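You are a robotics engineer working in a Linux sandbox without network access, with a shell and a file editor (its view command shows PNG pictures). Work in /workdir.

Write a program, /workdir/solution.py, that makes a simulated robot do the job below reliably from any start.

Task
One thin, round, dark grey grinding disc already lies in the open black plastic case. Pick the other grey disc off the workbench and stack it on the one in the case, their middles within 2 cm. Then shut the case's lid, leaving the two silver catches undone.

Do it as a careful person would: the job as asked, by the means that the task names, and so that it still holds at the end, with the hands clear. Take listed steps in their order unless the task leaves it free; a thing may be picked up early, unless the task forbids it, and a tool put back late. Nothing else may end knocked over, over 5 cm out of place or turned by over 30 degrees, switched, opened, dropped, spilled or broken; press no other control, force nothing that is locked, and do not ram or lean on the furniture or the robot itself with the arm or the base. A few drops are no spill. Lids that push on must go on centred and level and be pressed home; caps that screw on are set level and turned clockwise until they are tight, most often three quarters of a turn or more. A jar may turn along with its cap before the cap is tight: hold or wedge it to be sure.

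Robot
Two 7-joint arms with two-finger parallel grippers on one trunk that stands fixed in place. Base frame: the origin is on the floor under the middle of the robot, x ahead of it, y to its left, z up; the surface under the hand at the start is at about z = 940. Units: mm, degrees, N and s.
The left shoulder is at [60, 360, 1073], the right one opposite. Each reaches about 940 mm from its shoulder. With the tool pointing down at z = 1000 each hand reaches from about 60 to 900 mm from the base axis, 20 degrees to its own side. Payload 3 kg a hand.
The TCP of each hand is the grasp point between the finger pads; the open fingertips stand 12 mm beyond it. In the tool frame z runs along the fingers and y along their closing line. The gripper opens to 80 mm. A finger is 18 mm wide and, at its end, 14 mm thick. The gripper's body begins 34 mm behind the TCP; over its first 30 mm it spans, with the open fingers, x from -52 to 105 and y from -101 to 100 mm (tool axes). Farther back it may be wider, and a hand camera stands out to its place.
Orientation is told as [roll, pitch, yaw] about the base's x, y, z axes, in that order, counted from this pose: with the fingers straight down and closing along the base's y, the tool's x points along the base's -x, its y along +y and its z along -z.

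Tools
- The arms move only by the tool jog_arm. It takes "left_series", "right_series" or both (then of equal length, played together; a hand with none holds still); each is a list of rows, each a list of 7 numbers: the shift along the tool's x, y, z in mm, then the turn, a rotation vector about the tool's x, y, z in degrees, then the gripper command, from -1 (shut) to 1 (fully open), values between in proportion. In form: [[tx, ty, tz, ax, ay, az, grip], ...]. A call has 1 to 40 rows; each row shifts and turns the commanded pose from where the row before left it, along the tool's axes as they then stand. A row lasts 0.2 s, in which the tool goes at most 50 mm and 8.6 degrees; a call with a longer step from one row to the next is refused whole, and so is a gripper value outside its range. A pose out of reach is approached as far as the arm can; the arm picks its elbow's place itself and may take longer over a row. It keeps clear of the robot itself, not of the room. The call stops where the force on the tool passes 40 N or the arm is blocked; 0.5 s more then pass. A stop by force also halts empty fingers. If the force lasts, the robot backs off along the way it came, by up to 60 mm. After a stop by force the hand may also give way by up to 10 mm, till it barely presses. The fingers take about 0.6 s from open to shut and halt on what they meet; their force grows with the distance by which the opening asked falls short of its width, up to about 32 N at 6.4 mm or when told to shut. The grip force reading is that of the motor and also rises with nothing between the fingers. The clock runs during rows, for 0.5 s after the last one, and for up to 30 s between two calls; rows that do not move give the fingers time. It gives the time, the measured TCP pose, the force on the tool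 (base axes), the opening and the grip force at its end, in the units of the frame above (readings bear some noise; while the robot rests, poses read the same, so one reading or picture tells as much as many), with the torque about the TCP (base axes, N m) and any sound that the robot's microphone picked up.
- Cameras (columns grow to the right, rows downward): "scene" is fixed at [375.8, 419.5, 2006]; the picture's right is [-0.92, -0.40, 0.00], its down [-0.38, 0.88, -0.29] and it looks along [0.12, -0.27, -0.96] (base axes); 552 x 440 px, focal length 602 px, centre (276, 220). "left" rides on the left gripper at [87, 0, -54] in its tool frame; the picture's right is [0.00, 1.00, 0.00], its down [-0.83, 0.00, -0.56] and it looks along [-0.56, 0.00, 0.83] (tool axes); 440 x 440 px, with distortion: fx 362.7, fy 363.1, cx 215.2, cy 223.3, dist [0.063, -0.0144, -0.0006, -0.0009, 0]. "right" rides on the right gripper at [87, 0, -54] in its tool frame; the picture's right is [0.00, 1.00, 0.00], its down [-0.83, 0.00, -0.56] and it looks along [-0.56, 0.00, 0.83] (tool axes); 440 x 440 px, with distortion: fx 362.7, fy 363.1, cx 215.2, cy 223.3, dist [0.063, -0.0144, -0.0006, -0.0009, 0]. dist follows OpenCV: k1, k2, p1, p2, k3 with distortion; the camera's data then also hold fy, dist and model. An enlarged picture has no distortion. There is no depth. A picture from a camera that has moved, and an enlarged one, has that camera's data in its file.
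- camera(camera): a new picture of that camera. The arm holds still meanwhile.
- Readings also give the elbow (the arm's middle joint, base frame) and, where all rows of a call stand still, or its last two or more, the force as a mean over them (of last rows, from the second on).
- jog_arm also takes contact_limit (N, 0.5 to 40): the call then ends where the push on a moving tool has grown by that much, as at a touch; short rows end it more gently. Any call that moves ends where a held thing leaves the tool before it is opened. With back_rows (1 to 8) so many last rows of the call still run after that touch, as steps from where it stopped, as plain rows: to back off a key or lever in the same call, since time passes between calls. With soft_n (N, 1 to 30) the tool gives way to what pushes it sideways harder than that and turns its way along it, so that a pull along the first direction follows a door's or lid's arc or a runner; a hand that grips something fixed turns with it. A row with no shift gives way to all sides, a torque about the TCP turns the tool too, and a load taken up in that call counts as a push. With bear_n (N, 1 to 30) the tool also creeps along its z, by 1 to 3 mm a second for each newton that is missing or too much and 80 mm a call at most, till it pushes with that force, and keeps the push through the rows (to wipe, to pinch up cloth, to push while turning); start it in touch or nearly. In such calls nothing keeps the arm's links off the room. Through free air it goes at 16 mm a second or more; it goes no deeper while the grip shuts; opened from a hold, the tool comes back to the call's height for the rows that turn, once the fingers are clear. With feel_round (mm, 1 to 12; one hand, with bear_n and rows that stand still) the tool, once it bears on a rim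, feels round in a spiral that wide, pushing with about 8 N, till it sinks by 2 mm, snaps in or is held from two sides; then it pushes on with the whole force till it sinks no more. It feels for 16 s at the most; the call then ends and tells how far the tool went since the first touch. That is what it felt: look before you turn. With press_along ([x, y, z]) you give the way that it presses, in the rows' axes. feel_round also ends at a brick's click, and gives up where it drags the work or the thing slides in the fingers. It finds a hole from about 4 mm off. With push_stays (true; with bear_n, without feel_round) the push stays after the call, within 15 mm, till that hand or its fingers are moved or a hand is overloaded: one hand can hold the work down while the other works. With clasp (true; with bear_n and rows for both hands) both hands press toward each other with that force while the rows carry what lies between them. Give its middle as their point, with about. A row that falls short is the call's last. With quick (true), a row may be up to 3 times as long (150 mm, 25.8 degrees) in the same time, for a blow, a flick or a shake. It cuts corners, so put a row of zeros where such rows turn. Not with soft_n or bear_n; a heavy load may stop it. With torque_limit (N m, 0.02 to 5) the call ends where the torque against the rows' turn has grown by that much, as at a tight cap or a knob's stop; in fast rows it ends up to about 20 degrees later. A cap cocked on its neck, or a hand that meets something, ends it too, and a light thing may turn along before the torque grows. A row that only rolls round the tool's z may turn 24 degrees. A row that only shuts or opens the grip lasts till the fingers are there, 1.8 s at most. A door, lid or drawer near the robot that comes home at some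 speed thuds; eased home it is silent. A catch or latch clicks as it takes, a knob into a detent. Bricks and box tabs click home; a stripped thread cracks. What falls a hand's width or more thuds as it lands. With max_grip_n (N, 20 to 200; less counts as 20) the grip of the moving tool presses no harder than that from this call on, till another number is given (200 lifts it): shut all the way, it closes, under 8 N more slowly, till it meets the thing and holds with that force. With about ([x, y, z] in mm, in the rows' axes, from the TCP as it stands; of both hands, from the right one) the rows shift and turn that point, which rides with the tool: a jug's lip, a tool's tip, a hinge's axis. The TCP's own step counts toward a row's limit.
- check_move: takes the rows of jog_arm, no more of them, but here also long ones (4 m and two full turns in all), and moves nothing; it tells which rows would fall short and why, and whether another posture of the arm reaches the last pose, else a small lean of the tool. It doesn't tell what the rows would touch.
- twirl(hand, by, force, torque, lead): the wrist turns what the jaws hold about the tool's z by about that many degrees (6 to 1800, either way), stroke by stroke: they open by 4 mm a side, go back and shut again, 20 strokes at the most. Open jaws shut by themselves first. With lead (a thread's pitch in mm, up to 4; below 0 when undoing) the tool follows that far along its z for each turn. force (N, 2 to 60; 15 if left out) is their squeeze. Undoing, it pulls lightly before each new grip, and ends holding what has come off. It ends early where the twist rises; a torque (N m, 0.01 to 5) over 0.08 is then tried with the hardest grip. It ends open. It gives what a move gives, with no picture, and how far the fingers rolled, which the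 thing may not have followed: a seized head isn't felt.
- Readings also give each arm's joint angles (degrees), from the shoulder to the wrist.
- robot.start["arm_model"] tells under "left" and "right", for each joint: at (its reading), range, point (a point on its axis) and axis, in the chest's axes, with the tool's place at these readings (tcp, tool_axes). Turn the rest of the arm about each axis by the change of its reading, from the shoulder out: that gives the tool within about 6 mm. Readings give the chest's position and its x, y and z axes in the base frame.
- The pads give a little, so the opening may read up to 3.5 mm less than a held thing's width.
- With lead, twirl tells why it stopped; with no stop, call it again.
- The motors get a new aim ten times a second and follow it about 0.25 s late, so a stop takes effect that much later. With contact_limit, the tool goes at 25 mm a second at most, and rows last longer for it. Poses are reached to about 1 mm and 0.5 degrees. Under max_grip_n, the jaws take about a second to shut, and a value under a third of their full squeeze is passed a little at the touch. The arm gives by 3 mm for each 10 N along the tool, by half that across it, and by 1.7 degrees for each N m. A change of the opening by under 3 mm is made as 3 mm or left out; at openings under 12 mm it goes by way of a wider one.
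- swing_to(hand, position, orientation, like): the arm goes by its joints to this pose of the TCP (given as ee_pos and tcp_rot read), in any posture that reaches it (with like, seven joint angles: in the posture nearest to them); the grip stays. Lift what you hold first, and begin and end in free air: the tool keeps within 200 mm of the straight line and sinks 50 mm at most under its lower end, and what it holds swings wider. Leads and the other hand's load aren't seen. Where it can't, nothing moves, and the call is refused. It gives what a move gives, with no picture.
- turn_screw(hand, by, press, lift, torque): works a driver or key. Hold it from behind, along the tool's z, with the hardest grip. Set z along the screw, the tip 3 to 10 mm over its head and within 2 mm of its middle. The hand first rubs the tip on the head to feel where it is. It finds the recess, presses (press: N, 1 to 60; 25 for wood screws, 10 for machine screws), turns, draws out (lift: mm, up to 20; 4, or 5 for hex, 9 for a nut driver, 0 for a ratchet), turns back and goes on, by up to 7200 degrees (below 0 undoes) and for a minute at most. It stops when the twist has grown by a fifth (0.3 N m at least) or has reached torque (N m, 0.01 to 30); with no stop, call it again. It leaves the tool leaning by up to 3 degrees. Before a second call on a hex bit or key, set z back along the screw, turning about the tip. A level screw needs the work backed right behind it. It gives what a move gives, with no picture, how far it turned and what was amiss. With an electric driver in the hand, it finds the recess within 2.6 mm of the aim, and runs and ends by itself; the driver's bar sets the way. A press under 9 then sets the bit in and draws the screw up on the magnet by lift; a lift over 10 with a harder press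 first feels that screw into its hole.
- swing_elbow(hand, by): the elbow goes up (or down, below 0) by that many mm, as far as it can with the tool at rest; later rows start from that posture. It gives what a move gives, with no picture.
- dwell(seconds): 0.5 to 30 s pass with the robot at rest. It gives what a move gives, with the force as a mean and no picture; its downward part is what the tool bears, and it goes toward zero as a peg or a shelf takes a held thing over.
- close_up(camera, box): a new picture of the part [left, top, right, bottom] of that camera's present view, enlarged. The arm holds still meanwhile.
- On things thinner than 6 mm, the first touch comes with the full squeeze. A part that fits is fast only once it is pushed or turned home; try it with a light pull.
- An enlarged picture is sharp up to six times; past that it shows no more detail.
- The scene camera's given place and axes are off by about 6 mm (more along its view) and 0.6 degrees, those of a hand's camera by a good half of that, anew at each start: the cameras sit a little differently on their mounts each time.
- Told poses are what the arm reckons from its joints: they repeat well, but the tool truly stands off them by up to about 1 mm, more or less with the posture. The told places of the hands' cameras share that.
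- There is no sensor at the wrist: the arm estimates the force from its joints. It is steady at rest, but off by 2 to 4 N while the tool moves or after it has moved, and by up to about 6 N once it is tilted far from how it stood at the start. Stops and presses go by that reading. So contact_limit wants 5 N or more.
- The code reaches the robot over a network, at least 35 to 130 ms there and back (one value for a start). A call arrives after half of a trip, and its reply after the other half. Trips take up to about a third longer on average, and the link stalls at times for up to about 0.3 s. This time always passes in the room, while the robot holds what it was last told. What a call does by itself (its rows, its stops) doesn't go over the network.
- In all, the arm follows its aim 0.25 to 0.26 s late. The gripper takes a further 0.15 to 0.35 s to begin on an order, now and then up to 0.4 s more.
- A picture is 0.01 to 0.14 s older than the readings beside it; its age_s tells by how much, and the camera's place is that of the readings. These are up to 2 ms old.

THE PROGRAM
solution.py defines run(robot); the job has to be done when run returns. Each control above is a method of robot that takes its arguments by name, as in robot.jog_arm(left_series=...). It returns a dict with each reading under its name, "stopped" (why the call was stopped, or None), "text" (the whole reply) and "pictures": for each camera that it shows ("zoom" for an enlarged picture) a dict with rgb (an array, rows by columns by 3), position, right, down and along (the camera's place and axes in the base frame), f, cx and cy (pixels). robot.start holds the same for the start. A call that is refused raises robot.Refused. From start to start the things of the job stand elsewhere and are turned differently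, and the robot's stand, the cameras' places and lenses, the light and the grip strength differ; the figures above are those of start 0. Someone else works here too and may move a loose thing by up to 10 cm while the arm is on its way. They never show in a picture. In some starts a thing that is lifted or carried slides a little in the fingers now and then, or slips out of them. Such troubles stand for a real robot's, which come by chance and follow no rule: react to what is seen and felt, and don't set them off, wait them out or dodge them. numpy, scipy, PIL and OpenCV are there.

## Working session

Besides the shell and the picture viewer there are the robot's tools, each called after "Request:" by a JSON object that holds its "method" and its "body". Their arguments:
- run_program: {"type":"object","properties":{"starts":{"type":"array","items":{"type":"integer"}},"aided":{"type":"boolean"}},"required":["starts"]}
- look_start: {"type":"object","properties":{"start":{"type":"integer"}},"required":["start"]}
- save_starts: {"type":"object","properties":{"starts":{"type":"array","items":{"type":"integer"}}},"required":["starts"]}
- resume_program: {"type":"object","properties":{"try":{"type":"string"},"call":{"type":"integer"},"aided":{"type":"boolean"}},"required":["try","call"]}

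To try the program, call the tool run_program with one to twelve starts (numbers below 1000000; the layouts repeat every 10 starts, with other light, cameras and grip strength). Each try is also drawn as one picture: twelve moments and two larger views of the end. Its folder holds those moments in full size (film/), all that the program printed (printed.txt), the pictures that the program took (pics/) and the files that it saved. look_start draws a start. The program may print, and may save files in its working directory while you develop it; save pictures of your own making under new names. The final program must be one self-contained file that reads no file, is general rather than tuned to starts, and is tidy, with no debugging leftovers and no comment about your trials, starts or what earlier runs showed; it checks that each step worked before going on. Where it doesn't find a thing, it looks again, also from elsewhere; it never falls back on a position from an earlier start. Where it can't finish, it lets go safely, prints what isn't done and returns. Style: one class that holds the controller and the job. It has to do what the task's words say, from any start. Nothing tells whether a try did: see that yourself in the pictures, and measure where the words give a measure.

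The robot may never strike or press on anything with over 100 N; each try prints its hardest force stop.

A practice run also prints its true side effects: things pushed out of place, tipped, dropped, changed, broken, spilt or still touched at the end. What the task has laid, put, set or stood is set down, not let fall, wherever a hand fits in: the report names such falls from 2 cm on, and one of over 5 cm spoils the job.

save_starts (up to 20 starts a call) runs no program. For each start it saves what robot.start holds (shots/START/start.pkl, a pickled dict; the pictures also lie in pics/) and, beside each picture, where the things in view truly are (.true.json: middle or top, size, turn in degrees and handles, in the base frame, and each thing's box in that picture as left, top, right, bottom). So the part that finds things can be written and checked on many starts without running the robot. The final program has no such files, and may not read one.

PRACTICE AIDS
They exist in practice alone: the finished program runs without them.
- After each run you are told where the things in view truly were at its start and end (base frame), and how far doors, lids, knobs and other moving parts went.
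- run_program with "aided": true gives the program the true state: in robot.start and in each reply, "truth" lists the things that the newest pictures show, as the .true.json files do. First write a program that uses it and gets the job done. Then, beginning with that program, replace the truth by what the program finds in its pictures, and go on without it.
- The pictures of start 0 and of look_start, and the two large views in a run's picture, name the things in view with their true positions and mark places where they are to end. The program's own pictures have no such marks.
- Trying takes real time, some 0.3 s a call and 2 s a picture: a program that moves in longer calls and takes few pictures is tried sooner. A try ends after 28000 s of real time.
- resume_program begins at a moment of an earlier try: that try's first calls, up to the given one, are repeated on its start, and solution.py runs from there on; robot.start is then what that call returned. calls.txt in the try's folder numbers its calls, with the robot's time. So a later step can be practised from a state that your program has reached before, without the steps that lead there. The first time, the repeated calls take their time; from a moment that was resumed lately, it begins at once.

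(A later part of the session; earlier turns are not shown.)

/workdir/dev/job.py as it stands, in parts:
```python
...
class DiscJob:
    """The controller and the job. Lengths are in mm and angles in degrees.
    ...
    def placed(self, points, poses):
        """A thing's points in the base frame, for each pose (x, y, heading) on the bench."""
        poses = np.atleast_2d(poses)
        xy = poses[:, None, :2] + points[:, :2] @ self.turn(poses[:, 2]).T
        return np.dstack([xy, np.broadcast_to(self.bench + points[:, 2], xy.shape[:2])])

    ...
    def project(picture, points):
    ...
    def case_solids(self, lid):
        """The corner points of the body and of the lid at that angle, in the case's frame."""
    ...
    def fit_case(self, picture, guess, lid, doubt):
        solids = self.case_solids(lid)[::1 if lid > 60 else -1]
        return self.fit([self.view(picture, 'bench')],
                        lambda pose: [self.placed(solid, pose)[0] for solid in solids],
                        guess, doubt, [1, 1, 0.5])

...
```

```bash
cd /workdir && cat dev/job.py
```

```text
"""Stack the loose grinding disc on the one in the case, then shut the case's lid."""
import itertools

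import cv2
import numpy as np
from scipy import ndimage, optimize
from scipy.spatial.transform import Rotation


class DiscJob:
    """The controller and the job. Lengths are in mm and angles in degrees.

    Heights count from the bench. The case's pose is (x, y, heading); its own frame has x toward
    the hinge and y along the hinge. The hand works with its camera on the side away from the
    lid, so that the fingers close along the case.
    """

    DISC_RADIUS, DISC_THICKNESS = 30.0, 5.0
    CASE_HEIGHT, CASE_FLOOR = 55.0, 4.0
    HINGE, LID_THICKNESS, LID_OPEN = np.array([66.0, 56.0]), 26.5, 110.0
    # Ground plans as (x low, x high, y low, y high), in the case's frame or in the hand's.
    CASE_PLAN, LID_PLAN = (-95, 140, -108, 108), (78, 140, -108, 108)
    HAND_PLAN = (-110, 52, -101, 101)
    FINGERTIP = 12.4
    # Heights of the TCP.
    TRAVEL, INSPECT, HOVER, CARRY, PEEK = 250.0, 170.0, 115.0, 76.0, 38.0

    def __init__(self, robot):
        self.robot = robot
        self.now = dict(robot.start)
        self.bench = 940.0
        self.hand = 'left'
        self.opening = 80.0
        self.mount_error = np.zeros(3)
        self.case = None
        self.lower_disc = None
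        self.in_hand = np.zeros(2)
        self.to_do = ['stack the disc', 'shut the lid']

    # ------------------------------------------------------------------ frames

    @staticmethod
    def turn(angle):
        c, s = np.cos(np.radians(angle)), np.sin(np.radians(angle))
        return np.array([[c, -s], [s, c]])

    @staticmethod
    def tool_axes(roll, pitch, yaw):
        axes = Rotation.from_euler('xyz', [roll, pitch, yaw], degrees=True).as_matrix()
        return axes @ np.diag([-1.0, 1.0, -1.0])

    def from_case(self, xy):
        return self.case[:2] + np.asarray(xy, float) @ self.turn(self.case[2]).T

    def to_case(self, xy):
        return (np.asarray(xy, float) - self.case[:2]) @ self.turn(self.case[2])

    def over_case(self, xy):
        return bool((np.abs(self.to_case(xy)) < [65, 105]).all())

    def placed(self, points, poses):
        """A thing's points in the base frame, for each pose (x, y, heading) on the bench."""
        poses = np.atleast_2d(poses)
        xy = poses[:, None, :2] + points[:, :2] @ self.turn(poses[:, 2]).T
        return np.dstack([xy, np.broadcast_to(self.bench + points[:, 2], xy.shape[:2])])

    @property
    def side(self):
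        return 1 if self.hand == 'left' else -1

    @property
    def xy(self):
        return np.array(self.now[self.hand + '_ee_pos'][:2])

    @property
    def height(self):
        return self.now[self.hand + '_ee_pos'][2] - self.bench

    @property
    def yaw(self):
        return self.now[self.hand + '_tcp_rot'][2]

    @property
    def axes(self):
        return self.tool_axes(*self.now[self.hand + '_tcp_rot'])

    @property
    def holding(self):
        width = self.now[self.hand + '_gripper_width']
        return self.opening == 0 and abs(width - 2 * self.DISC_RADIUS + 2) < 4

    # ------------------------------------------------------------------ moving

    def call(self, control, **arguments):
        reply = getattr(self.robot, control)(**arguments)
        self.now.update(reply)
        return reply

    def jog(self, rows, **limits):
        """Play rows of shift and turn with the present opening. Tell if they were stopped."""
        rows = [[*map(float, row), self.opening / 40 - 1] for row in rows]
        for first in range(0, len(rows), 40):
            series = {self.hand + '_series': rows[first:first + 40]}
            if self.call('jog_arm', **series, **limits)['stopped']:
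                return True
        return False

    def leg(self, xy, height, yaw=None, step=49.0, roll=0.0, pitch=0.0):
        """A straight piece of the TCP's way: its end pose and the longest step on it."""
        axes = self.tool_axes(roll, pitch, self.yaw if yaw is None else yaw)
        return np.array([*xy, self.bench + height]), axes, step

    def shift(self, by, step):
        """A leg by that much from where the hand is, without turning."""
        return np.add(self.now[self.hand + '_ee_pos'], by), self.axes, step

    def try_move(self, *legs, **limits):
        """Move along the legs. Tell if the arm was stopped on the way."""
        place, axes, rows = np.array(self.now[self.hand + '_ee_pos']), self.axes, []
        for goal, goal_axes, step in legs:
            turn = Rotation.from_matrix(axes.T @ goal_axes).as_rotvec(degrees=True)
            count = int(max(np.linalg.norm(goal - place) / step, np.linalg.norm(turn) / 8.4)) + 1
            for _ in range(count):
                rows.append([*(axes.T @ (goal - place) / count), *(turn / count)])
                axes = axes @ Rotation.from_rotvec(turn / count, degrees=True).as_matrix()
            place = goal
        return self.jog(rows, **limits)

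    def move(self, *legs):
        """Move through free air."""
        stopped = self.try_move(*legs)
        if stopped or np.linalg.norm(legs[-1][0] - self.now[self.hand + '_ee_pos']) > 10:
            raise RuntimeError('the arm does not get to where it has to go')

    def touch_down(self, lowest, force=6):
        """Sink gently, to that height at most. Tell if something was felt."""
        return self.try_move(self.shift([0, 0, lowest - self.height], 1.0), contact_limit=force)

    def rise(self, height):
        self.move(self.shift([0, 0, max(height - self.height, 0)], 25))

    def set_opening(self, opening):
        if opening != self.opening:
            self.opening = opening
            self.jog(np.zeros((2, 6)))

    def arm_shape(self, joints):
        """The TCP, its axes and the elbow's lean toward the robot's middle at joint angles."""
        model = self.robot.start['arm_model'][self.hand]
        axes, origin = np.array(self.now['chest axes']).T, np.array(self.now['chest position'])
        points = []
        for point, axis, angle in zip(model['point'], model['axis'], joints - model['at']):
            points.append(axes @ point + origin)
            turn = Rotation.from_rotvec(np.multiply(axis, angle), degrees=True).as_matrix()
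            axes, origin = axes @ turn, origin + axes @ (point - turn @ point)
        line = (points[5] - points[0]) / np.linalg.norm(points[5] - points[0])
        elbow, across = points[3] - points[0], np.cross(line, [0, 0, 1])
        lean = np.degrees(np.arctan2(self.side * elbow @ across, elbow @ np.cross(across, line)))
        return axes @ model['tcp'] + origin, axes @ np.array(model['tool_axes']).T, lean

    def lean_elbow(self, wanted):
        """Lean the elbow toward the robot's middle, in small swings, with the tool at rest."""
        joints = np.array(self.now[self.hand + '_joint angles'])
        place, axes, lean = self.arm_shape(joints)
        pose = {'position': self.now[self.hand + '_ee_pos'], 'orientation': [0.0, 0.0, self.yaw]}
        low, high = np.array(self.robot.start['arm_model'][self.hand]['range']).T

        def misfit(angles, goal):
            tcp, tcp_axes, leaning = self.arm_shape(angles)
            twist = Rotation.from_matrix(axes.T @ tcp_axes).as_rotvec(degrees=True)
            return np.r_[tcp - place, 5 * twist, leaning - goal]

        for goal in np.linspace(lean, wanted, int((abs(wanted - lean) + 17) / 25) + 1)[1:]:
            joints = optimize.least_squares(misfit, np.clip(joints, low + 5, high - 5), args=(goal,),
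                                            bounds=(low + 4, high - 4)).x
            if self.call('swing_to', hand=self.hand, like=joints.tolist(), **pose)['stopped']:
                raise RuntimeError('the elbow is blocked')

    # ------------------------------------------------------------------ room for the hand

    def gap(self, poses, plan):
        """The least distance of the hand, at poses (x, y, yaw), from a ground plan of the case."""
        x0, x1, y0, y1 = self.HAND_PLAN
        hand = np.mgrid[x0:x1:9j, y0:y1:11j, 0:1].reshape(3, -1).T
        points = self.to_case(self.placed(hand, poses)[..., :2])
        beyond = np.maximum(np.array(plan[::2]) - points, points - np.array(plan[1::2]))
        return np.linalg.norm(np.maximum(beyond, 0), axis=2).min()

    def misses_lid(self, start, end):
        return self.gap(np.linspace(start, end, 20), self.LID_PLAN) > 10

    def grasp_yaw(self, xy):
        """The yaw nearest to the case's at which the hand fits down beside it, or None."""
        for turn in sorted(range(-120, 121, 5), key=abs):
            if self.gap([*xy, self.case[2] + turn], self.CASE_PLAN) > 12:
                return self.case[2] + turn
        return None

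    def way_round_lid(self, end):
        """The quickest way, as poses (x, y, yaw), to a pose at carrying height."""
        start = np.array([*self.xy, self.yaw])
        ways = [[start, end]]
        for x, y, part in itertools.product(range(-20, 321, 20), range(-450, 451, 30), (0, 0.5, 1)):
            ways.append([start, [*self.from_case([x, y]), start[2] + part * (end[2] - start[2])], end])

        def duration(way):
            steps = np.diff(way, axis=0)
            return np.maximum(np.hypot(*steps[:, :2].T) / 49, abs(steps[:, 2]) / 8.4).sum() + len(way)

        for way in sorted(ways, key=duration):
            if all(self.misses_lid(a, b) for a, b in zip(way, way[1:])):
                return way[1:]
        raise RuntimeError('there is no way round the lid')

    def travel(self, xy, height, yaw):
        """Take the empty hand to a pose, over the lid if need be. Far to the side it goes only
        low and with the elbow leaning in, so that the arm stays over the middle of the bench."""
        def near_case(place):
            return np.array([place[0], np.clip(place[1], self.case[1] - 280, self.case[1] + 280)])

        short = np.linalg.norm(xy - self.xy) < 150 and self.CARRY - 5 < self.height < self.TRAVEL - 5
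        if not (short and self.misses_lid([*self.xy, self.yaw], [*xy, yaw])):
            lean = np.clip(0.35 * (self.side * (xy[1] - self.case[1]) - 130), 15, 60)
            if self.height < self.CARRY - 5:
                self.rise(self.CARRY)
            self.move(self.leg(near_case(self.xy), max(self.height, self.TRAVEL)))
            if lean > 15:
                self.lean_elbow(lean)
            self.move(self.leg(near_case(xy), self.TRAVEL, yaw))
            if height < self.TRAVEL and not self.over_case(xy):
                self.lean_elbow(lean)
        self.move(self.leg(xy, height, yaw, step=25))

    # ------------------------------------------------------------------ seeing

    def picture(self):
        """A picture from the working hand, with the camera where it truly sits."""
        picture = self.call('camera', camera=self.hand)['pictures'][self.hand]
        return {**picture, 'position': picture['position'] - self.axes @ self.mount_error}

    def scene(self):
        return self.call('camera', camera='scene')['pictures']['scene']

    @staticmethod
    def project(picture, points):
        axes = np.array([picture['right'], picture['down'], picture['along']])
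        seen = (points - picture['position']) @ axes.T
        flat = seen[..., :2] / np.maximum(seen[..., 2:], 1.0)
        k1, k2 = picture.get('dist', (0, 0))[:2]
        square = np.minimum((flat ** 2).sum(axis=-1, keepdims=True), 1.0)
        focal = [picture['f'], picture.get('fy', picture['f'])]
        return flat * (1 + k1 * square + k2 * square ** 2) * focal + [picture['cx'], picture['cy']]

    @staticmethod
    def view(picture, ground):
        """The picture with a shade that is low on grey things against brown wood (ground
        'bench') or on a grey disc against black plastic (ground 'case')."""
        rgb = np.log(cv2.GaussianBlur(picture['rgb'].astype(np.float32), (0, 0), 0.8) + 8)
        red, blue = rgb[..., 0], rgb[..., 2]
        return {**picture, 'shade': 2 * red - blue if ground == 'bench' else -2 * blue}

    @staticmethod
    def sample(view, pixels):
        return ndimage.map_coordinates(view['shade'], pixels.T[::-1], order=1, cval=np.nan).T

    @staticmethod
    def circle(radius, height=0.0, count=24):
        angles = np.linspace(0, 2 * np.pi, count, endpoint=False)
        return np.column_stack([radius * np.cos(angles), radius * np.sin(angles), np.full(count, height)])

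    def case_solids(self, lid):
        """The corner points of the body and of the lid at that angle, in the case's frame."""
        def slab(half, *heights):
            ring = self.circle(11)[:, :2] @ self.turn(7.5)
            plan = ring + np.sign(ring) * (np.array(half) - 11)
            return np.vstack([np.column_stack([plan, np.full(len(plan), z)]) for z in heights])

        cover = slab((63, 103), self.HINGE[1] + 5, self.HINGE[1] + 22)
        cover[:, ::2] = self.HINGE + (cover[:, ::2] - self.HINGE) @ self.turn(lid)
        return slab((61, 103), 0, self.CASE_HEIGHT), cover

    def disc_face(self, x, y, height, roll=0.0, pitch=0.0):
        """The rim of a disc's top face; roll and pitch are about the case's axes."""
        tilt = Rotation.from_euler('xyz', [roll, pitch, self.case[2]], degrees=True)
        return tilt.apply(self.circle(self.DISC_RADIUS)) + [x, y, self.bench + height]

    def outline_steps(self, view, solids, reach):
        """The rise in shade across 96 points of each convex solid's outline, measured that many
        pixels to both sides. It is nan out of view and where another solid adjoins."""
        hulls = [cv2.convexHull(self.project(view, solid).astype(np.float32))[:, 0] for solid in solids]
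        sides = [np.roll(hull, -1, axis=0) - hull for hull in hulls]
        steps = []
        for own, hull in enumerate(hulls):
            lengths = np.linalg.norm(sides[own], axis=1) + 1e-6
            ends = np.cumsum(lengths)
            along = (np.arange(96) + 0.5) / 96 * ends[-1]
            index = np.searchsorted(ends, along)
            heading = sides[own][index] / lengths[index, None]
            points = hull[index] + heading * (along - ends[index] + lengths[index])[:, None]
            out = reach * heading[:, ::-1] * [1, -1]
            step = self.sample(view, points + out) - self.sample(view, points - out)
            for other in set(range(len(hulls))) - {own}:
                offsets = (points + out)[:, None] - hulls[other]
                inside = sides[other][:, 0] * offsets[..., 1] >= sides[other][:, 1] * offsets[..., 0]
                step[inside.all(axis=1)] = np.nan
            steps.append(step)
        return np.array(steps)

    def fit(self, views, solids, guess, doubt, units=1.0):
        """Fit solids(values) to outlines, from coarse to fine, from a guess that is off by up to
        doubt. Give the values and the share of the first solid's outline that shows."""
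        def steps(values, reach):
            return np.hstack([self.outline_steps(view, solids(values), reach) for view in views])
< truncated lines 315-359 >
...IUS, z) for z in (0, self.DISC_THICKNESS)])
        return self.fit([self.view(picture, 'bench')], lambda xy: self.placed(solid, [*xy, 0]), guess, doubt)

    def bench_discs(self, picture, middle, span, least):
        """What looks like a disc lying on the bench, best first: at least that share of its
        outline shows."""
        poses = np.mgrid[-span:span:7, -span:span:7, 0:1].reshape(3, -1).T + [*middle, 0.0]
        poses = poses[(np.abs(self.to_case(poses[:, :2])) > [75, 115]).any(axis=1)]
        inside = np.vstack([self.circle(22, 3, 12), self.circle(11, 3, 6)])
        found = self.candidates(self.view(picture, 'bench'), poses, inside, self.circle(39, 0, 16), 40, 5)
        fits = sorted((self.fit_bench_disc(picture, pose[:2], 8) for pose in found), key=lambda fit: -fit[1])
        return [xy for xy, share in fits if share >= least]

    def disc_below(self, least=0.55):
        """The disc on the bench under the hand, or None."""
        return next(iter(self.bench_discs(self.picture(), self.xy, 160, least)), None)

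    def disc_in_scene(self):
        """The disc on the bench as the fixed camera sees it, proved in a close-up, or None."""
        scene = self.scene()
        for xy in self.bench_discs(scene, [600, 0], 800, 0.7):
            rim = self.project(scene, self.placed(self.circle(70), [*xy, 0])[0])
            box = np.clip([rim.min(axis=0), rim.max(axis=0)], 0, scene['rgb'].shape[1::-1])
            zoom = self.call('close_up', camera='scene', box=box.astype(int).ravel().tolist())
            xy, share = self.fit_bench_disc(zoom['pictures']['zoom'], xy, 4)
            if share > 0.75:
                return xy
        return None

    def case_discs(self, picture, count):
        """Places in the case at which a disc may lie, best first."""
        spots = self.from_case(np.mgrid[-45:46:3, -81:82:3].reshape(2, -1).T)
        top = self.CASE_FLOOR + self.DISC_THICKNESS
        inside = np.vstack([self.circle(24, top, 12), self.circle(12, top, 6)])
        found = self.candidates(self.view(picture, 'case'), np.pad(spots, ((0, 0), (0, 1))),
                                inside, self.circle(36, top, 16), 20, count)
        return [pose[:2] for pose in found]

    def lone_disc(self, picture):
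        """The middle (x, y, height) of the top face of a single disc in the case, or None."""
        views, top = [self.view(picture, 'case')], self.CASE_FLOOR + self.DISC_THICKNESS
        for xy in self.case_discs(picture, 2):
            face, share = self.fit(views, lambda v: [self.disc_face(*v)], [*xy, top], 4, [1, 1, 3])
            if share > 0.85 and abs(face[2] - top) < 25:
                return face
        return None

    # ------------------------------------------------------------------ finding things

    def find_case(self):
        """Find the case and choose the hand. Give the loose disc's place if it shows."""
        for aside in (300, 400):
            for self.hand in ('right', 'left'):
                if self.side * self.xy[1] < aside:
                    self.move(self.leg([self.xy[0], self.side * aside], self.height))
            for camera in ('scene', 'left', 'right'):
                self.case = self.case_in(self.call('camera', camera=camera)['pictures'][camera])
                if self.case is not None:
                    disc = self.disc_in_scene()
                    self.hand = 'left' if self.case[1] + (0 if disc is None else disc[1]) > 0 else 'right'
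                    if self.calibrate():
                        return disc
        raise RuntimeError('the open case with a disc in it is not to be seen')

    def calibrate(self):
        """Find how the hand's camera sits, from how the disc in the case seems to shift as the
        hand turns. Then measure the case. Tell if all that worked."""
        self.mount_error = np.zeros(3)
        heading, faces, axes = self.case[2], [], []
        for xy, yaw in ((self.from_case([0, 0]), heading + 60 * self.side), (self.from_case([-20, 0]), heading)):
            self.travel(xy, self.TRAVEL, yaw)
            faces.append(self.lone_disc(self.picture()))
            axes.append(self.axes[:2, :2])
            if faces[-1] is None:
                return False
        sideways = np.linalg.solve(axes[0] - axes[1], faces[0][:2] - faces[1][:2])
        if np.linalg.norm(sideways) > 20:
            return False
        along = self.CASE_FLOOR + self.DISC_THICKNESS - np.mean(faces, axis=0)[2]
        self.mount_error = np.array([*sideways, along])
        self.lower_disc = faces[1][:2] - axes[1] @ sideways
        return self.measure_case(self.LID_OPEN)

    def measure_case(self, lid):
        """Measure the case anew from above. Tell if it is seen with its lid at that angle."""
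        self.travel(self.from_case([-20, 0]), self.TRAVEL, self.case[2])
        pose, share = self.fit_case(self.picture(), self.case, lid, 24)
        if share > 0.6:
            self.case = pose
        return share > 0.6

    def search_bench(self):
        """Look for the loose disc from one place after another."""
        for x, y, turn in ((0, 0, 0), (0, 180, 0), (0, 200, 50), (150, 250, 20), (60, 260, 100),
                           (0, 0, -50), (250, 0, 0)):
            self.travel(self.from_case([x, self.side * y]), self.TRAVEL, self.case[2] + self.side * turn)
            found = self.bench_discs(self.picture(), self.xy, 500, 0.8)
            disc = found[0] if found else self.disc_in_scene()
            if disc is not None:
                return disc
        raise RuntimeError('the loose disc is not to be seen')

    def inspect_case(self):
        """Look into the case from two places. Give the top face (x, y, height, roll, pitch) of
        the upper disc, or None if only one disc is in there."""
        pictures = []
        for y in (-45, 45):
            self.travel(self.from_case([0, y]), self.INSPECT, self.case[2])
            pictures.append(self.picture())
        views = [self.view(picture, 'case') for picture in pictures]
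        low = self.CASE_FLOOR + self.DISC_THICKNESS
        high = low + self.DISC_THICKNESS
        face, share = self.fit(views, lambda v: [self.disc_face(*v)], [*self.lower_disc, low], 4)
        whole = share > 0.9
        if whole and face[2] > (low + high) / 2:
            self.lower_disc = face[:2]
            return np.array([*face[:2], high, 0, 0])

        def pair(v):
            return [self.disc_face(*v[2:]), self.disc_face(*v[:2], low)]

        def shown(v):
            steps = np.hstack([self.outline_steps(view, pair(v), 2.5) for view in views])
            return np.sum(steps > 0.25) / steps.shape[1], np.mean(steps[np.isfinite(steps)] > 0.25)

        guesses = [xy for picture in pictures for xy in self.case_discs(picture, 3)]
        guesses += [] if whole else list(self.lower_disc + self.circle(10, count=4)[:, :2])
        fits = []
        for xy in guesses:
            values = self.fit(views, pair, [*self.lower_disc, *xy, high], 8)[0]
            if np.linalg.norm(values[:2] - values[2:4]) > 0.8 * self.DISC_RADIUS:
                values = self.fit(views, pair, [*values, 0, 0], 5, [0.3, 0.3, 1, 1, 1, 3, 3])[0]
            else:
                values = self.fit(views, lambda v: pair([*v, high]), values[:4], 3)[0]
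                values = np.array([*values, high, 0, 0])
            if shown(values)[1] > 0.75 and not (whole and shown(values)[0] < 1.3):
                fits.append(values)
        if not fits:
            return None
        best = max(fits, key=lambda v: shown(v)[0])
        self.lower_disc = best[:2]
        return best[2:]

    # ------------------------------------------------------------------ the disc

    def drag(self, start, top, by, yaw, pitch=0.0):
        """Slide a disc with the shut fingertips, bearing on its top at that height."""
        self.travel(start, self.HOVER, yaw)
        self.set_opening(0)
        self.move(self.leg(start, self.HOVER, yaw, pitch=pitch),
                  self.leg(start, top + self.FINGERTIP + 10, yaw, 10, pitch=pitch))
        if self.touch_down(top + self.FINGERTIP - 6):
            self.try_move(self.shift([*by, 0], 6), bear_n=6)
        self.rise(self.HOVER)
        self.set_opening(80)

    def drag_from_case(self, disc):
        """Slide the disc away from the case's end, till the hand fits round it."""
        x, y = self.to_case(disc)
        away = np.sign(y)
        start, yaw = self.from_case([x, y + 18 * away]), self.case[2] - 90 * away
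        if abs(y) < 125:
            raise RuntimeError('the hand has no room at the loose disc')
        self.drag(start, self.DISC_THICKNESS, self.from_case([x, 245 * away]) - disc, yaw, pitch=-10)

    def grip_on_bench(self, disc):
        """Try to close the fingers on the disc, looking again on the way down, since it may be
        moved. Give its place as last seen, or None."""
        yaw = self.grasp_yaw(disc)
        if yaw is None:
            self.drag_from_case(disc)
            return self.disc_below()
        self.travel(disc, self.HOVER, yaw)
        seen = self.disc_below()
        if seen is None or np.linalg.norm(seen - disc) > 5:
            return seen
        self.move(self.leg(seen, self.PEEK, yaw, step=12))
        disc = self.disc_below()
        if disc is not None and np.linalg.norm(seen - disc) < 5:
            self.move(self.leg(disc, self.FINGERTIP + 9, yaw, step=6))
            self.touch_down(self.FINGERTIP - 6)
            if self.height < self.FINGERTIP + 2.5:
                self.set_opening(0)
            disc = self.disc_below() if self.holding else None
            if disc is not None:
                self.in_hand = (disc - self.xy) @ self.turn(self.yaw)
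                if abs(self.in_hand[0]) < 7:
                    return disc
            self.set_opening(80)
        self.rise(self.HOVER)
        return self.disc_below()

    def grip_in_case(self, face):
        """Try to close the fingers on a disc that has fallen into the case."""
        x, y = self.to_case(face[:2])
        if abs(y) > 46:
            self.drag(face[:2], face[2], self.from_case([x, 36 * np.sign(y)]) - face[:2], self.case[2])
            return
        roll = np.clip(face[3], -12, 12) if face[3] * y > 0 and abs(y) > 10 else 0.0
        tcp = self.from_case([x, y - 10 * np.sin(np.radians(roll))])
        lowest = face[2] - self.DISC_THICKNESS + self.FINGERTIP + 0.5
        self.travel(tcp, self.HOVER, self.case[2])
        self.set_opening(68)
        self.move(self.leg(tcp, self.CARRY + 10, self.case[2], 15, roll),
                  self.leg(tcp, lowest + 14, self.case[2], 8, roll))
        if self.touch_down(lowest):
            self.jog([[0, 0, -0.7, 0, 0, 0]])
        self.set_opening(0)
        self.in_hand = np.zeros(2)
        if not self.holding:
            self.set_opening(68)
            self.rise(self.HOVER)
            self.set_opening(80)

    def set_on_lower_disc(self):
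        """Carry the held disc to the one in the case and set it down. Tell if it got there."""
        heading = self.case[2]
        goal = self.lower_disc - self.turn(heading) @ self.in_hand
        rest = self.CASE_FLOOR + self.DISC_THICKNESS + self.FINGERTIP
        if self.over_case(self.xy):
            legs = [self.leg(self.xy, rest + 20, heading, 15), self.leg(goal, rest + 20, heading, 30)]
        else:
            way = self.way_round_lid(np.array([*goal, heading]))
            legs = [self.leg(self.xy, self.CARRY), *(self.leg(pose[:2], self.CARRY, pose[2]) for pose in way)]
        if not self.try_move(*legs, self.leg(goal, rest + 8, heading, 10)):
            self.touch_down(rest - 4)
        if self.holding and (self.height > rest + 14 or np.linalg.norm(self.xy - goal) > 10):
            raise RuntimeError('something is in the way of the disc')
        arrived = self.holding
        if arrived:
            self.jog([[0, 0, -1, 0, 0, 0]])
            self.set_opening(68)
        self.rise(self.HOVER)
        self.set_opening(80)
        return arrived

    def stack_disc(self, disc):
        set_down = fell_near_case = False
        for _ in range(20):
            if disc is not None:
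                disc = self.grip_on_bench(disc)
            else:
                face = self.inspect_case() if fell_near_case else None
                if face is None:
                    disc = self.search_bench()
                elif set_down and np.linalg.norm(face[:2] - self.lower_disc) < 12:
                    return
                else:
                    self.grip_in_case(face)
            if self.holding:
                set_down = self.set_on_lower_disc()
                fell_near_case = np.linalg.norm(self.to_case(self.xy)) < 200
                disc = None if set_down else self.disc_below()
        raise RuntimeError('the disc does not get onto the other one')

    # ------------------------------------------------------------------ the lid

    def lid_leg(self, angle, step):
        """The leg to where the shut fingertips bear on the lid when it stands at that angle."""
        x, z = self.HINGE + self.turn(-angle) @ [-116, self.LID_THICKNESS + 2.5]
        return self.leg(self.from_case([x + 9, 0]), z + self.FINGERTIP, self.case[2], step)

    def shut_lid(self):
        shut = self.CASE_HEIGHT + self.LID_THICKNESS + self.FINGERTIP
        for _ in range(3):
            lid = next((angle for angle in np.arange(self.LID_OPEN, -1, -10) if self.measure_case(angle)), None)
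            if lid is None:
                raise RuntimeError('the case is not where it was')
            behind = self.lid_leg(lid + 12, 15)
            self.travel(behind[0][:2], self.TRAVEL, self.case[2])
            self.set_opening(0)
            self.move(behind)
            arc = [self.lid_leg(angle, 6) for angle in np.arange(lid + 10, 0, -5)]
            if not self.try_move(*arc, contact_limit=25):
                self.touch_down(shut - 8, force=15)
            pressed_home = abs(self.height - shut) < 3
            self.rise(self.TRAVEL)
            self.set_opening(80)
            if pressed_home and self.measure_case(0):
                return
        raise RuntimeError('the lid does not shut')

    # ------------------------------------------------------------------ the job

    def let_go(self):
        """Set down whatever is held where the hand is, and lift the hand clear."""
        if self.holding:
            self.touch_down(self.FINGERTIP - 2)
            self.set_opening(68)
        self.try_move(self.shift([0, 0, max(self.HOVER - self.height, 20)], 15))

    def run(self):
        try:
            self.stack_disc(self.find_case())
            self.to_do.pop(0)
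            self.shut_lid()
            print('Done: the disc is stacked and the lid is shut.')
        except (RuntimeError, self.robot.Refused) as reason:
            self.let_go()
            print(f'Not done: {" and ".join(self.to_do)}; {reason}.')


def run(robot):
    DiscJob(robot).run()
```

```bash
cd /workdir && cat dev/log.py && cat dev/mk.py && ls runs && ls runs/013_start109 && cat runs/013_start109/printed.txt
```

```text
class Logged(DiscJob):
    drop = None
    shots = []
    known = {}
    def call(self, control, **a):
        rep = super().call(control, **a)
        tr = rep.get('truth')
        if tr:
            for t in tr:
                if t['name'] == 'bit case': self.true_case = np.array([*t['centre'][:2], t['yaw'] + 90.])
        for k, p in (rep.get('pictures') or {}).items():
            self.shots.append(dict(cam=k, pic=p, truth=tr, hand=self.hand, axes=self.axes, err=self.mount_error.copy(), case=None if self.case is None else self.case.copy(), lower=self.lower_disc))
        s = (rep.get('stopped') or '')
        if s and 'changed' not in s:
            print('  t', rep['clock'], 'at', self.to_case(self.xy).round(), round(self.height, 1), s.split(':', 1)[-1][:40])
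        return rep
    def state(self):
        o = []
        for t in self.now.get('truth') or []:
            if t['name'].startswith('grinding'):
                x, y = self.to_case(t['centre'][:2]).round().astype(int)
                o.append('%s(%d,%d,%d t%d%s)' % (t['name'][9], x, y, t['centre'][2] - 940, t['tilt'], ' y%d' % (t['yaw'] + 10) if 'point' in t['name'] else ''))
        return ' '.join(sorted(o))
    def calibrate(self):
        ok = super().calibrate()
        print('calib', ok, self.mount_error.round(1), 'case', self.case.round(1), 'lower', None if self.lower_disc is None else self.lower_disc.round(1))
        return ok
    def inspect_case(self):
        f = super().inspect_case()
        print('insp', None if f is None else np.r_[self.to_case(f[:2]), f[2:]].round(1), 'low', self.to_case(self.lower_disc).round(1), self.state())
        return f
    def grip_on_bench(self, disc):
        d = super().grip_on_bench(disc)
        print('bench', self.to_case(disc).round(), '->', None if d is None else self.to_case(d).round(), 'HELD %s yaw %d' % (self.in_hand.round(1), self.yaw) if self.holding else '')
        return d
    def grip_in_case(self, face):
        super().grip_in_case(face); print('incase', self.holding, round(self.height, 1), self.now[self.hand + '_gripper_width'])
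    def search_bench(self):
        print('search', self.state()); return super().search_bench()
    def set_on_lower_disc(self):
        if self.drop and not self.over_case(self.xy):
            import random
            self.drops = getattr(self, 'drops', 0) + 1
            u = random.uniform(*self.drop); h = self.case[2]
            way = self.way_round_lid(np.array([*self.from_case([2, -40]), h]))
            if self.drops < 6:
                rows = []; jog = self.jog
                self.jog = lambda r, **k: rows.extend(r)
                self.try_move(self.leg(self.xy, self.CARRY), *(self.leg(p[:2], self.CARRY, p[2]) for p in way[:-1]), self.leg(self.from_case([2, u + 98]), self.CARRY, h), self.leg(self.from_case([2, u + 98 - 48.5 * min(4, int((u + 140) / 48.5))]), self.CARRY, h))
                self.jog = jog; n = min(4, int((u + 140) / 48.5))
                self.call('jog_arm', **{self.hand + '_series': [[*map(float, r), -1 if i < len(rows) - n else 1] for i, r in enumerate(rows)]})
                self.opening = 80; self.rise(self.HOVER); self.set_opening(68); self.set_opening(80)
                self.picture(); print('DROP', round(u), self.state()); return False
        return super().set_on_lower_disc()
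    def run(self):
        import pickle
        try: super().run()
        finally: pickle.dump(self.shots, open('shots.pkl', 'wb'))


def run(robot):
    Logged(robot).run()
import sys,numpy as np
from PIL import Image
out,cols,scale=sys.argv[1],int(sys.argv[2]),float(sys.argv[3])
ims=[]
for f in sys.argv[4:]:
    flip=f.endswith('@')
    im=Image.open(f.rstrip('@')).convert('RGB')
    if flip: im=im.rotate(180)
    ims.append(im.resize((int(im.width*scale),int(im.height*scale)),Image.LANCZOS))
w=max(i.width for i in ims);h=max(i.height for i in ims)
M=Image.new('RGB',(w*cols,h*((len(ims)+cols-1)//cols)))
for k,i in enumerate(ims): M.paste(i,(k%cols*w,k//cols*h))
M.save(out)
002_start9
003_start9
004_start0
005_start0
005_start1
005_start10
006_start0
006_start5
006_start8
007_start15
007_start20
007_start25
007_start30
007_start35
007_start40
008_start0
008_start1
008_start2
009_start9
010_start7
011_start1
011_start4
011_start7
011_start9
012_start100
012_start101
012_start102
012_start103
012_start104
012_start105
012_start106
012_start107
012_start108
012_start110
013_start100
013_start109
calls.txt
film
film.png
pics
printed.txt
shots.pkl
solution.py
calib True [ 1.4 -3.5  0.8] case [449.7 185.3  -9.6] lower [444.5 145.8]
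bench [-47. 472.] -> [-40. 467.] 
bench [-40. 467.] -> [-41. 468.] HELD [-1.   0.8] yaw -9
insp [  4.5 -39.6  14.    0.    0. ] low [  4.5 -39.6] d(2,-41,6 t0) d(4,-40,11 t0) p(-1,30,11 t0 y0) p(-1,59,11 t0 y0)
Not done: shut the lid; the case is not where it was.
```

```bash
cd /workdir && sed -n 310,362p dev/job.py
```

```text
        """Fit solids(values) to outlines, from coarse to fine, from a guess that is off by up to
        doubt. Give the values and the share of the first solid's outline that shows."""
        def steps(values, reach):
            return np.hstack([self.outline_steps(view, solids(values), reach) for view in views])

        values = np.array(guess, float)
        scale = views[0]['f'] / np.linalg.norm(solids(values)[0].mean(axis=0) - views[0]['position'])
        widest = max(doubt * scale, 2.0)
        for reach in np.geomspace(widest, 1.5, int(np.log2(widest / 1.5)) + 2):
            simplex = values + np.eye(len(values) + 1, len(values), -1) * units * reach / scale
            values = optimize.minimize(
                lambda v: -np.nan_to_num(np.tanh(steps(v, reach))).mean(), values, method='Nelder-Mead',
                options={'initial_simplex': simplex, 'xatol': 0.1, 'fatol': 1e-3}).x
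        return values, np.mean(steps(values, 2.5)[0] > 0.25)

    def candidates(self, view, poses, inside, outside, apart, count):
        """The poses at which a thing's points are most evenly darker than the points round it."""
        inner, outer = (self.sample(view, self.project(view, self.placed(points, poses)))
                        for points in (inside, outside))
        seen = np.isfinite(inner).sum(axis=1, keepdims=True)
        mean = np.nansum(inner, axis=1, keepdims=True) / np.maximum(seen, 1)
        spread = np.nan_to_num(np.abs(inner - mean), nan=0.5).mean(axis=1)
        score = np.nan_to_num(np.tanh(2 * (outer - mean)), nan=0.3).mean(axis=1) - spread
        found = []
        while len(found) < count and score.max() > 0.1:
            found.append(poses[score.argmax()])
            score[np.linalg.norm(poses - found[-1], axis=1) < apart] = -1
        return found

    def fit_case(self, picture, guess, lid, doubt):
        solids = self.case_solids(lid)[::1 if lid > 60 else -1]
        return self.fit([self.view(picture, 'bench')],
                        lambda pose: [self.placed(solid, pose)[0] for solid in solids],
                        guess, doubt, [1, 1, 0.5])

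    def case_in(self, picture):
        """The pose of the open case, searched for anywhere on the bench, or None."""
        poses = np.mgrid[300:850:20, -500:500:20, -175:180:15].reshape(3, -1).T.astype(float)
        solids = self.case_solids(self.LID_OPEN)
        inside = np.vstack([0.75 * solid[::2] + 0.25 * solid.mean(axis=0) for solid in solids])
        corners = np.vstack(solids)[::2]
        outside = corners + (corners - corners.mean(axis=0)) * [0.3, 0.3, 0]
        fits = [self.fit_case(picture, pose, self.LID_OPEN, 20)
                for pose in self.candidates(self.view(picture, 'bench'), poses, inside, outside, 50, 10)]
        pose, share = max(fits, key=lambda fit: fit[1], default=(None, 0))
        return pose if share > 0.5 else None

    def fit_bench_disc(self, picture, guess, doubt):
        solid = np.vstack([self.circle(self.DISC_RADIUS, z) for z in (0, self.DISC_THICKNESS)])
        return self.fit([self.view(picture, 'bench')], lambda xy: self.placed(solid, [*xy, 0]), guess, doubt)

    def bench_discs(self, picture, middle, span, least):
        """What looks like a disc lying on the bench, best first: at least that share of its
```

```bash
cd /workdir && cat runs/013_start109/calls.txt | cut -c1-200 | sed -n 1,200p; ls runs/013_start109/pics
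```

```text
1 2.7 s jog_arm
2 2.7 s camera
3 4.2 s camera
4 4.6 s close_up
5 6.1 s jog_arm
6 8.2 s jog_arm
7 8.9 s jog_arm
8 9.0 s camera
9 9.9 s jog_arm
10 12.1 s jog_arm
11 13.6 s jog_arm
12 13.6 s camera
13 14.4 s jog_arm
14 15.1 s jog_arm
15 15.9 s jog_arm
16 15.9 s camera
17 16.8 s jog_arm
18 18.4 s swing_to
19 19.6 s swing_to
20 21.4 s jog_arm
21 22.5 s swing_to
22 23.6 s swing_to
23 26.3 s jog_arm
24 26.4 s camera
25 27.2 s jog_arm
26 27.2 s camera
27 29.2 s jog_arm
28 29.3 s camera
29 30.5 s jog_arm
30 33.7 s jog_arm
31 35.7 s jog_arm
32 35.8 s camera
33 40.0 s jog_arm
34 42.3 s jog_arm
35 43.0 s jog_arm
36 44.4 s jog_arm
37 45.7 s jog_arm
38 47.5 s jog_arm
39 48.6 s jog_arm
40 48.7 s camera
41 50.0 s jog_arm
42 50.0 s camera
43 51.5 s jog_arm
44 51.5 s camera
45 52.4 s jog_arm
46 53.9 s jog_arm
47 54.6 s jog_arm
48 56.3 s jog_arm
49 58.3 s jog_arm
50 67.2 s jog_arm
51 69.2 s jog_arm
52 73.9 s jog_arm
53 75.8 s jog_arm
54 77.6 s jog_arm
55 78.4 s jog_arm
56 79.1 s jog_arm
57 79.9 s jog_arm
58 79.9 s camera
59 80.8 s jog_arm
60 81.5 s jog_arm
61 82.3 s jog_arm
62 82.3 s camera
63 83.2 s jog_arm
64 83.9 s jog_arm
65 84.7 s jog_arm
66 84.7 s camera
67 85.6 s jog_arm
68 86.3 s jog_arm
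69 87.1 s jog_arm
70 87.1 s camera
71 88.0 s jog_arm
72 88.8 s jog_arm
73 89.5 s jog_arm
74 89.5 s camera
75 90.4 s jog_arm
76 91.2 s jog_arm
77 92.0 s jog_arm
78 92.0 s camera
79 92.9 s jog_arm
80 93.7 s jog_arm
81 94.4 s jog_arm
82 94.4 s camera
83 95.3 s jog_arm
84 96.0 s jog_arm
85 96.8 s jog_arm
86 96.8 s camera
87 97.7 s jog_arm
88 98.4 s jog_arm
89 99.2 s jog_arm
90 99.2 s camera
91 100.1 s jog_arm
92 100.9 s jog_arm
93 101.6 s jog_arm
94 101.7 s camera
95 102.5 s jog_arm
96 103.3 s jog_arm
97 104.0 s jog_arm
98 104.1 s camera
99 104.9 s jog_arm
100 105.7 s jog_arm
101 106.4 s jog_arm
102 106.5 s camera
103 107.3 s jog_arm
104 108.1 s jog_arm
105 108.8 s jog_arm
106 108.8 s camera
107 109.9 s jog_arm
000_left.json
000_left.png
000_right.json
000_right.png
000_scene.json
000_scene.png
002_scene.json
002_scene.png
003_scene.json
003_scene.png
004_zoom.json
004_zoom.png
008_left.json
008_left.png
013_left.json
013_left.png
018_left.json
018_left.png
027_left.json
027_left.png
030_left.json
030_left.png
032_left.json
032_left.png
037_left.json
037_left.png
047_left.json
047_left.png
049_left.json
049_left.png
052_left.json
052_left.png
070_left.json
070_left.png
074_left.json
074_left.png
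079_left.json
079_left.png
083_left.json
083_left.png
087_left.json
087_left.png
092_left.json
092_left.png
096_left.json
096_left.png
101_left.json
101_left.png
105_left.json
105_left.png
110_left.json
110_left.png
114_left.json
114_left.png
118_left.json
118_left.png
123_left.json
123_left.png
```

```bash
cd /workdir && python dev/mk.py v.png 3 1.0 runs/013_start109/pics/{018,052,070,074,123}_left.png runs/013_start109/pics/003_scene.png
```

```text
(no output)
```

View /workdir/v.png

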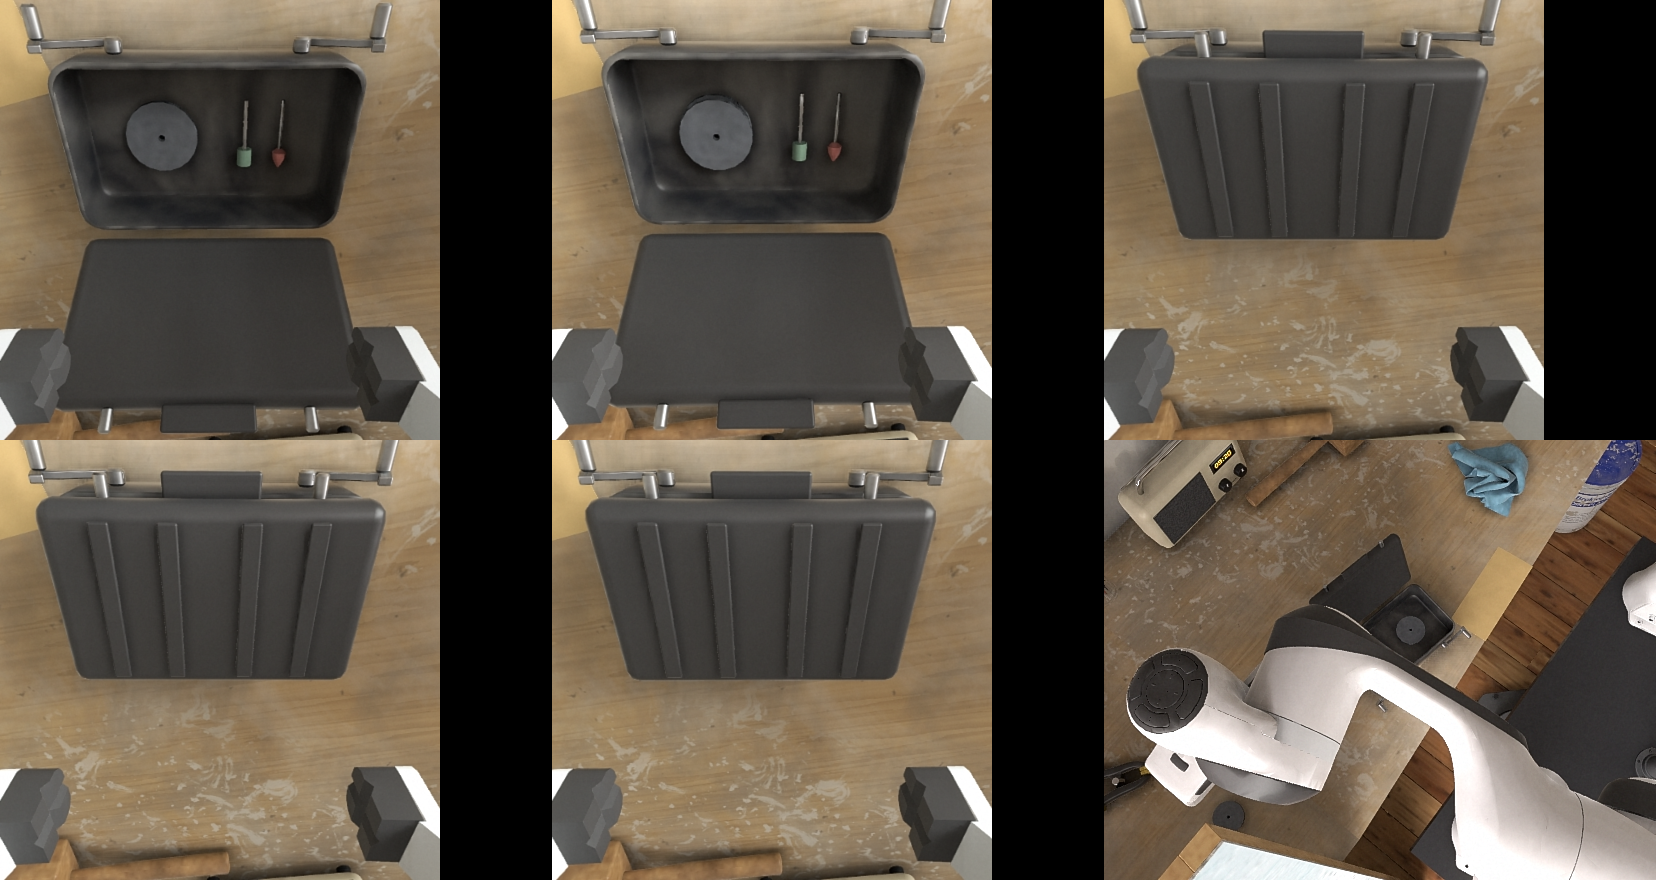

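```bash
cd /workdir && cat > dev/t5.py <<'E'
import sys,pickle,numpy as np,cv2
sys.path.insert(0,'dev')
from job import DiscJob
class R: start={}
def mk(s):
    j=DiscJob(R()); j.case=s['case']; return j
out=[]
for run in sys.argv[1:]:
    S=pickle.load(open(f'runs/{run}/shots.pkl','rb'))
    idx=[i for i,s in enumerate(S) if s['cam']=='left']
    for i in ([idx[2]]+idx[-1:]):
        s=S[i]; j=mk(s)
        pic={**s['pic'],'position':np.array(s['pic']['position'])-s['axes']@s['err']}
        im=pic['rgb'].copy(); im=cv2.resize(im,None,fx=2,fy=2)
        res=[]
        for lid in (110,100,80,60,40,20,10,0):
            pose,share=j.fit_case(pic,j.case,lid,24)
            res.append((lid,(pose-j.case).round(1).tolist(),round(share,2)))
        print(run,i,res)
        lid=110 if i==idx[2] else 0
        for sol,c in zip(j.case_solids(lid),((255,0,0),(0,255,0))):
            h=cv2.convexHull(j.project(pic,j.placed(sol,j.case)[0]).astype(np.float32))
            cv2.polylines(im,[(h*2+0.5).astype(np.int32)],True,c,1)
        out.append(im)
cv2.imwrite('v.png',np.vstack([np.hstack(out[i:i+2]) for i in range(0,len(out),2)])[...,::-1])
E
python dev/t5.py 013_start109 013_start100
```

```text
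013_start109 5 [(110, [4.6, -3.6, 0.5], np.float64(0.9)), (100, [4.4, -3.8, 0.1], np.float64(0.86)), (80, [34.8, -9.3, -0.2], np.float64(0.24)), (60, [4.8, -3.8, 0.2], np.float64(0.27)), (40, [15.6, -5.8, 0.5], np.float64(0.0)), (20, [-4.0, -18.6, 12.7], np.float64(0.22)), (10, [7.7, -17.6, 4.6], np.float64(0.15)), (0, [13.8, -13.9, 1.0], np.float64(0.15))]
013_start109 25 [(110, [18.4, 6.4, 0.2], np.float64(0.45)), (100, [8.3, -3.0, 11.0], np.float64(0.11)), (80, [-7.9, 10.6, -0.4], np.float64(0.36)), (60, [-7.9, 10.5, -0.4], np.float64(0.0)), (40, [-7.9, -4.5, 5.1], np.float64(0.09)), (20, [-8.9, -10.1, 6.7], np.float64(0.24)), (10, [-4.7, 10.0, -0.2], np.float64(0.38)), (0, [-1.1, 1.6, -0.5], np.float64(0.59))]
013_start100 5 [(110, [-6.5, 12.0, -0.0], np.float64(0.86)), (100, [-6.3, 11.6, -0.8], np.float64(0.85)), (80, [-6.6, 11.8, -0.7], np.float64(0.88)), (60, [-6.3, 11.7, -0.8], np.float64(0.27)), (40, [1.2, 10.4, 0.3], np.float64(0.0)), (20, [2.8, 19.1, 0.3], np.float64(0.01)), (10, [3.6, 23.0, 0.2], np.float64(0.09)), (0, [-3.6, 2.2, 2.9], np.float64(0.19))]
013_start100 16 [(110, [8.0, -1.7, 11.2], np.float64(0.1)), (100, [-7.7, 11.3, 0.2], np.float64(0.34)), (80, [-7.8, 11.2, -0.0], np.float64(0.35)), (60, [-7.7, 11.3, 0.1], np.float64(0.0)), (40, [-12.0, 11.8, -0.1], np.float64(0.27)), (20, [-7.9, -9.7, 6.5], np.float64(0.24)), (10, [-4.7, 7.5, -0.5], np.float64(0.4)), (0, [-0.8, 0.9, -0.1], np.float64(0.7))]
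```

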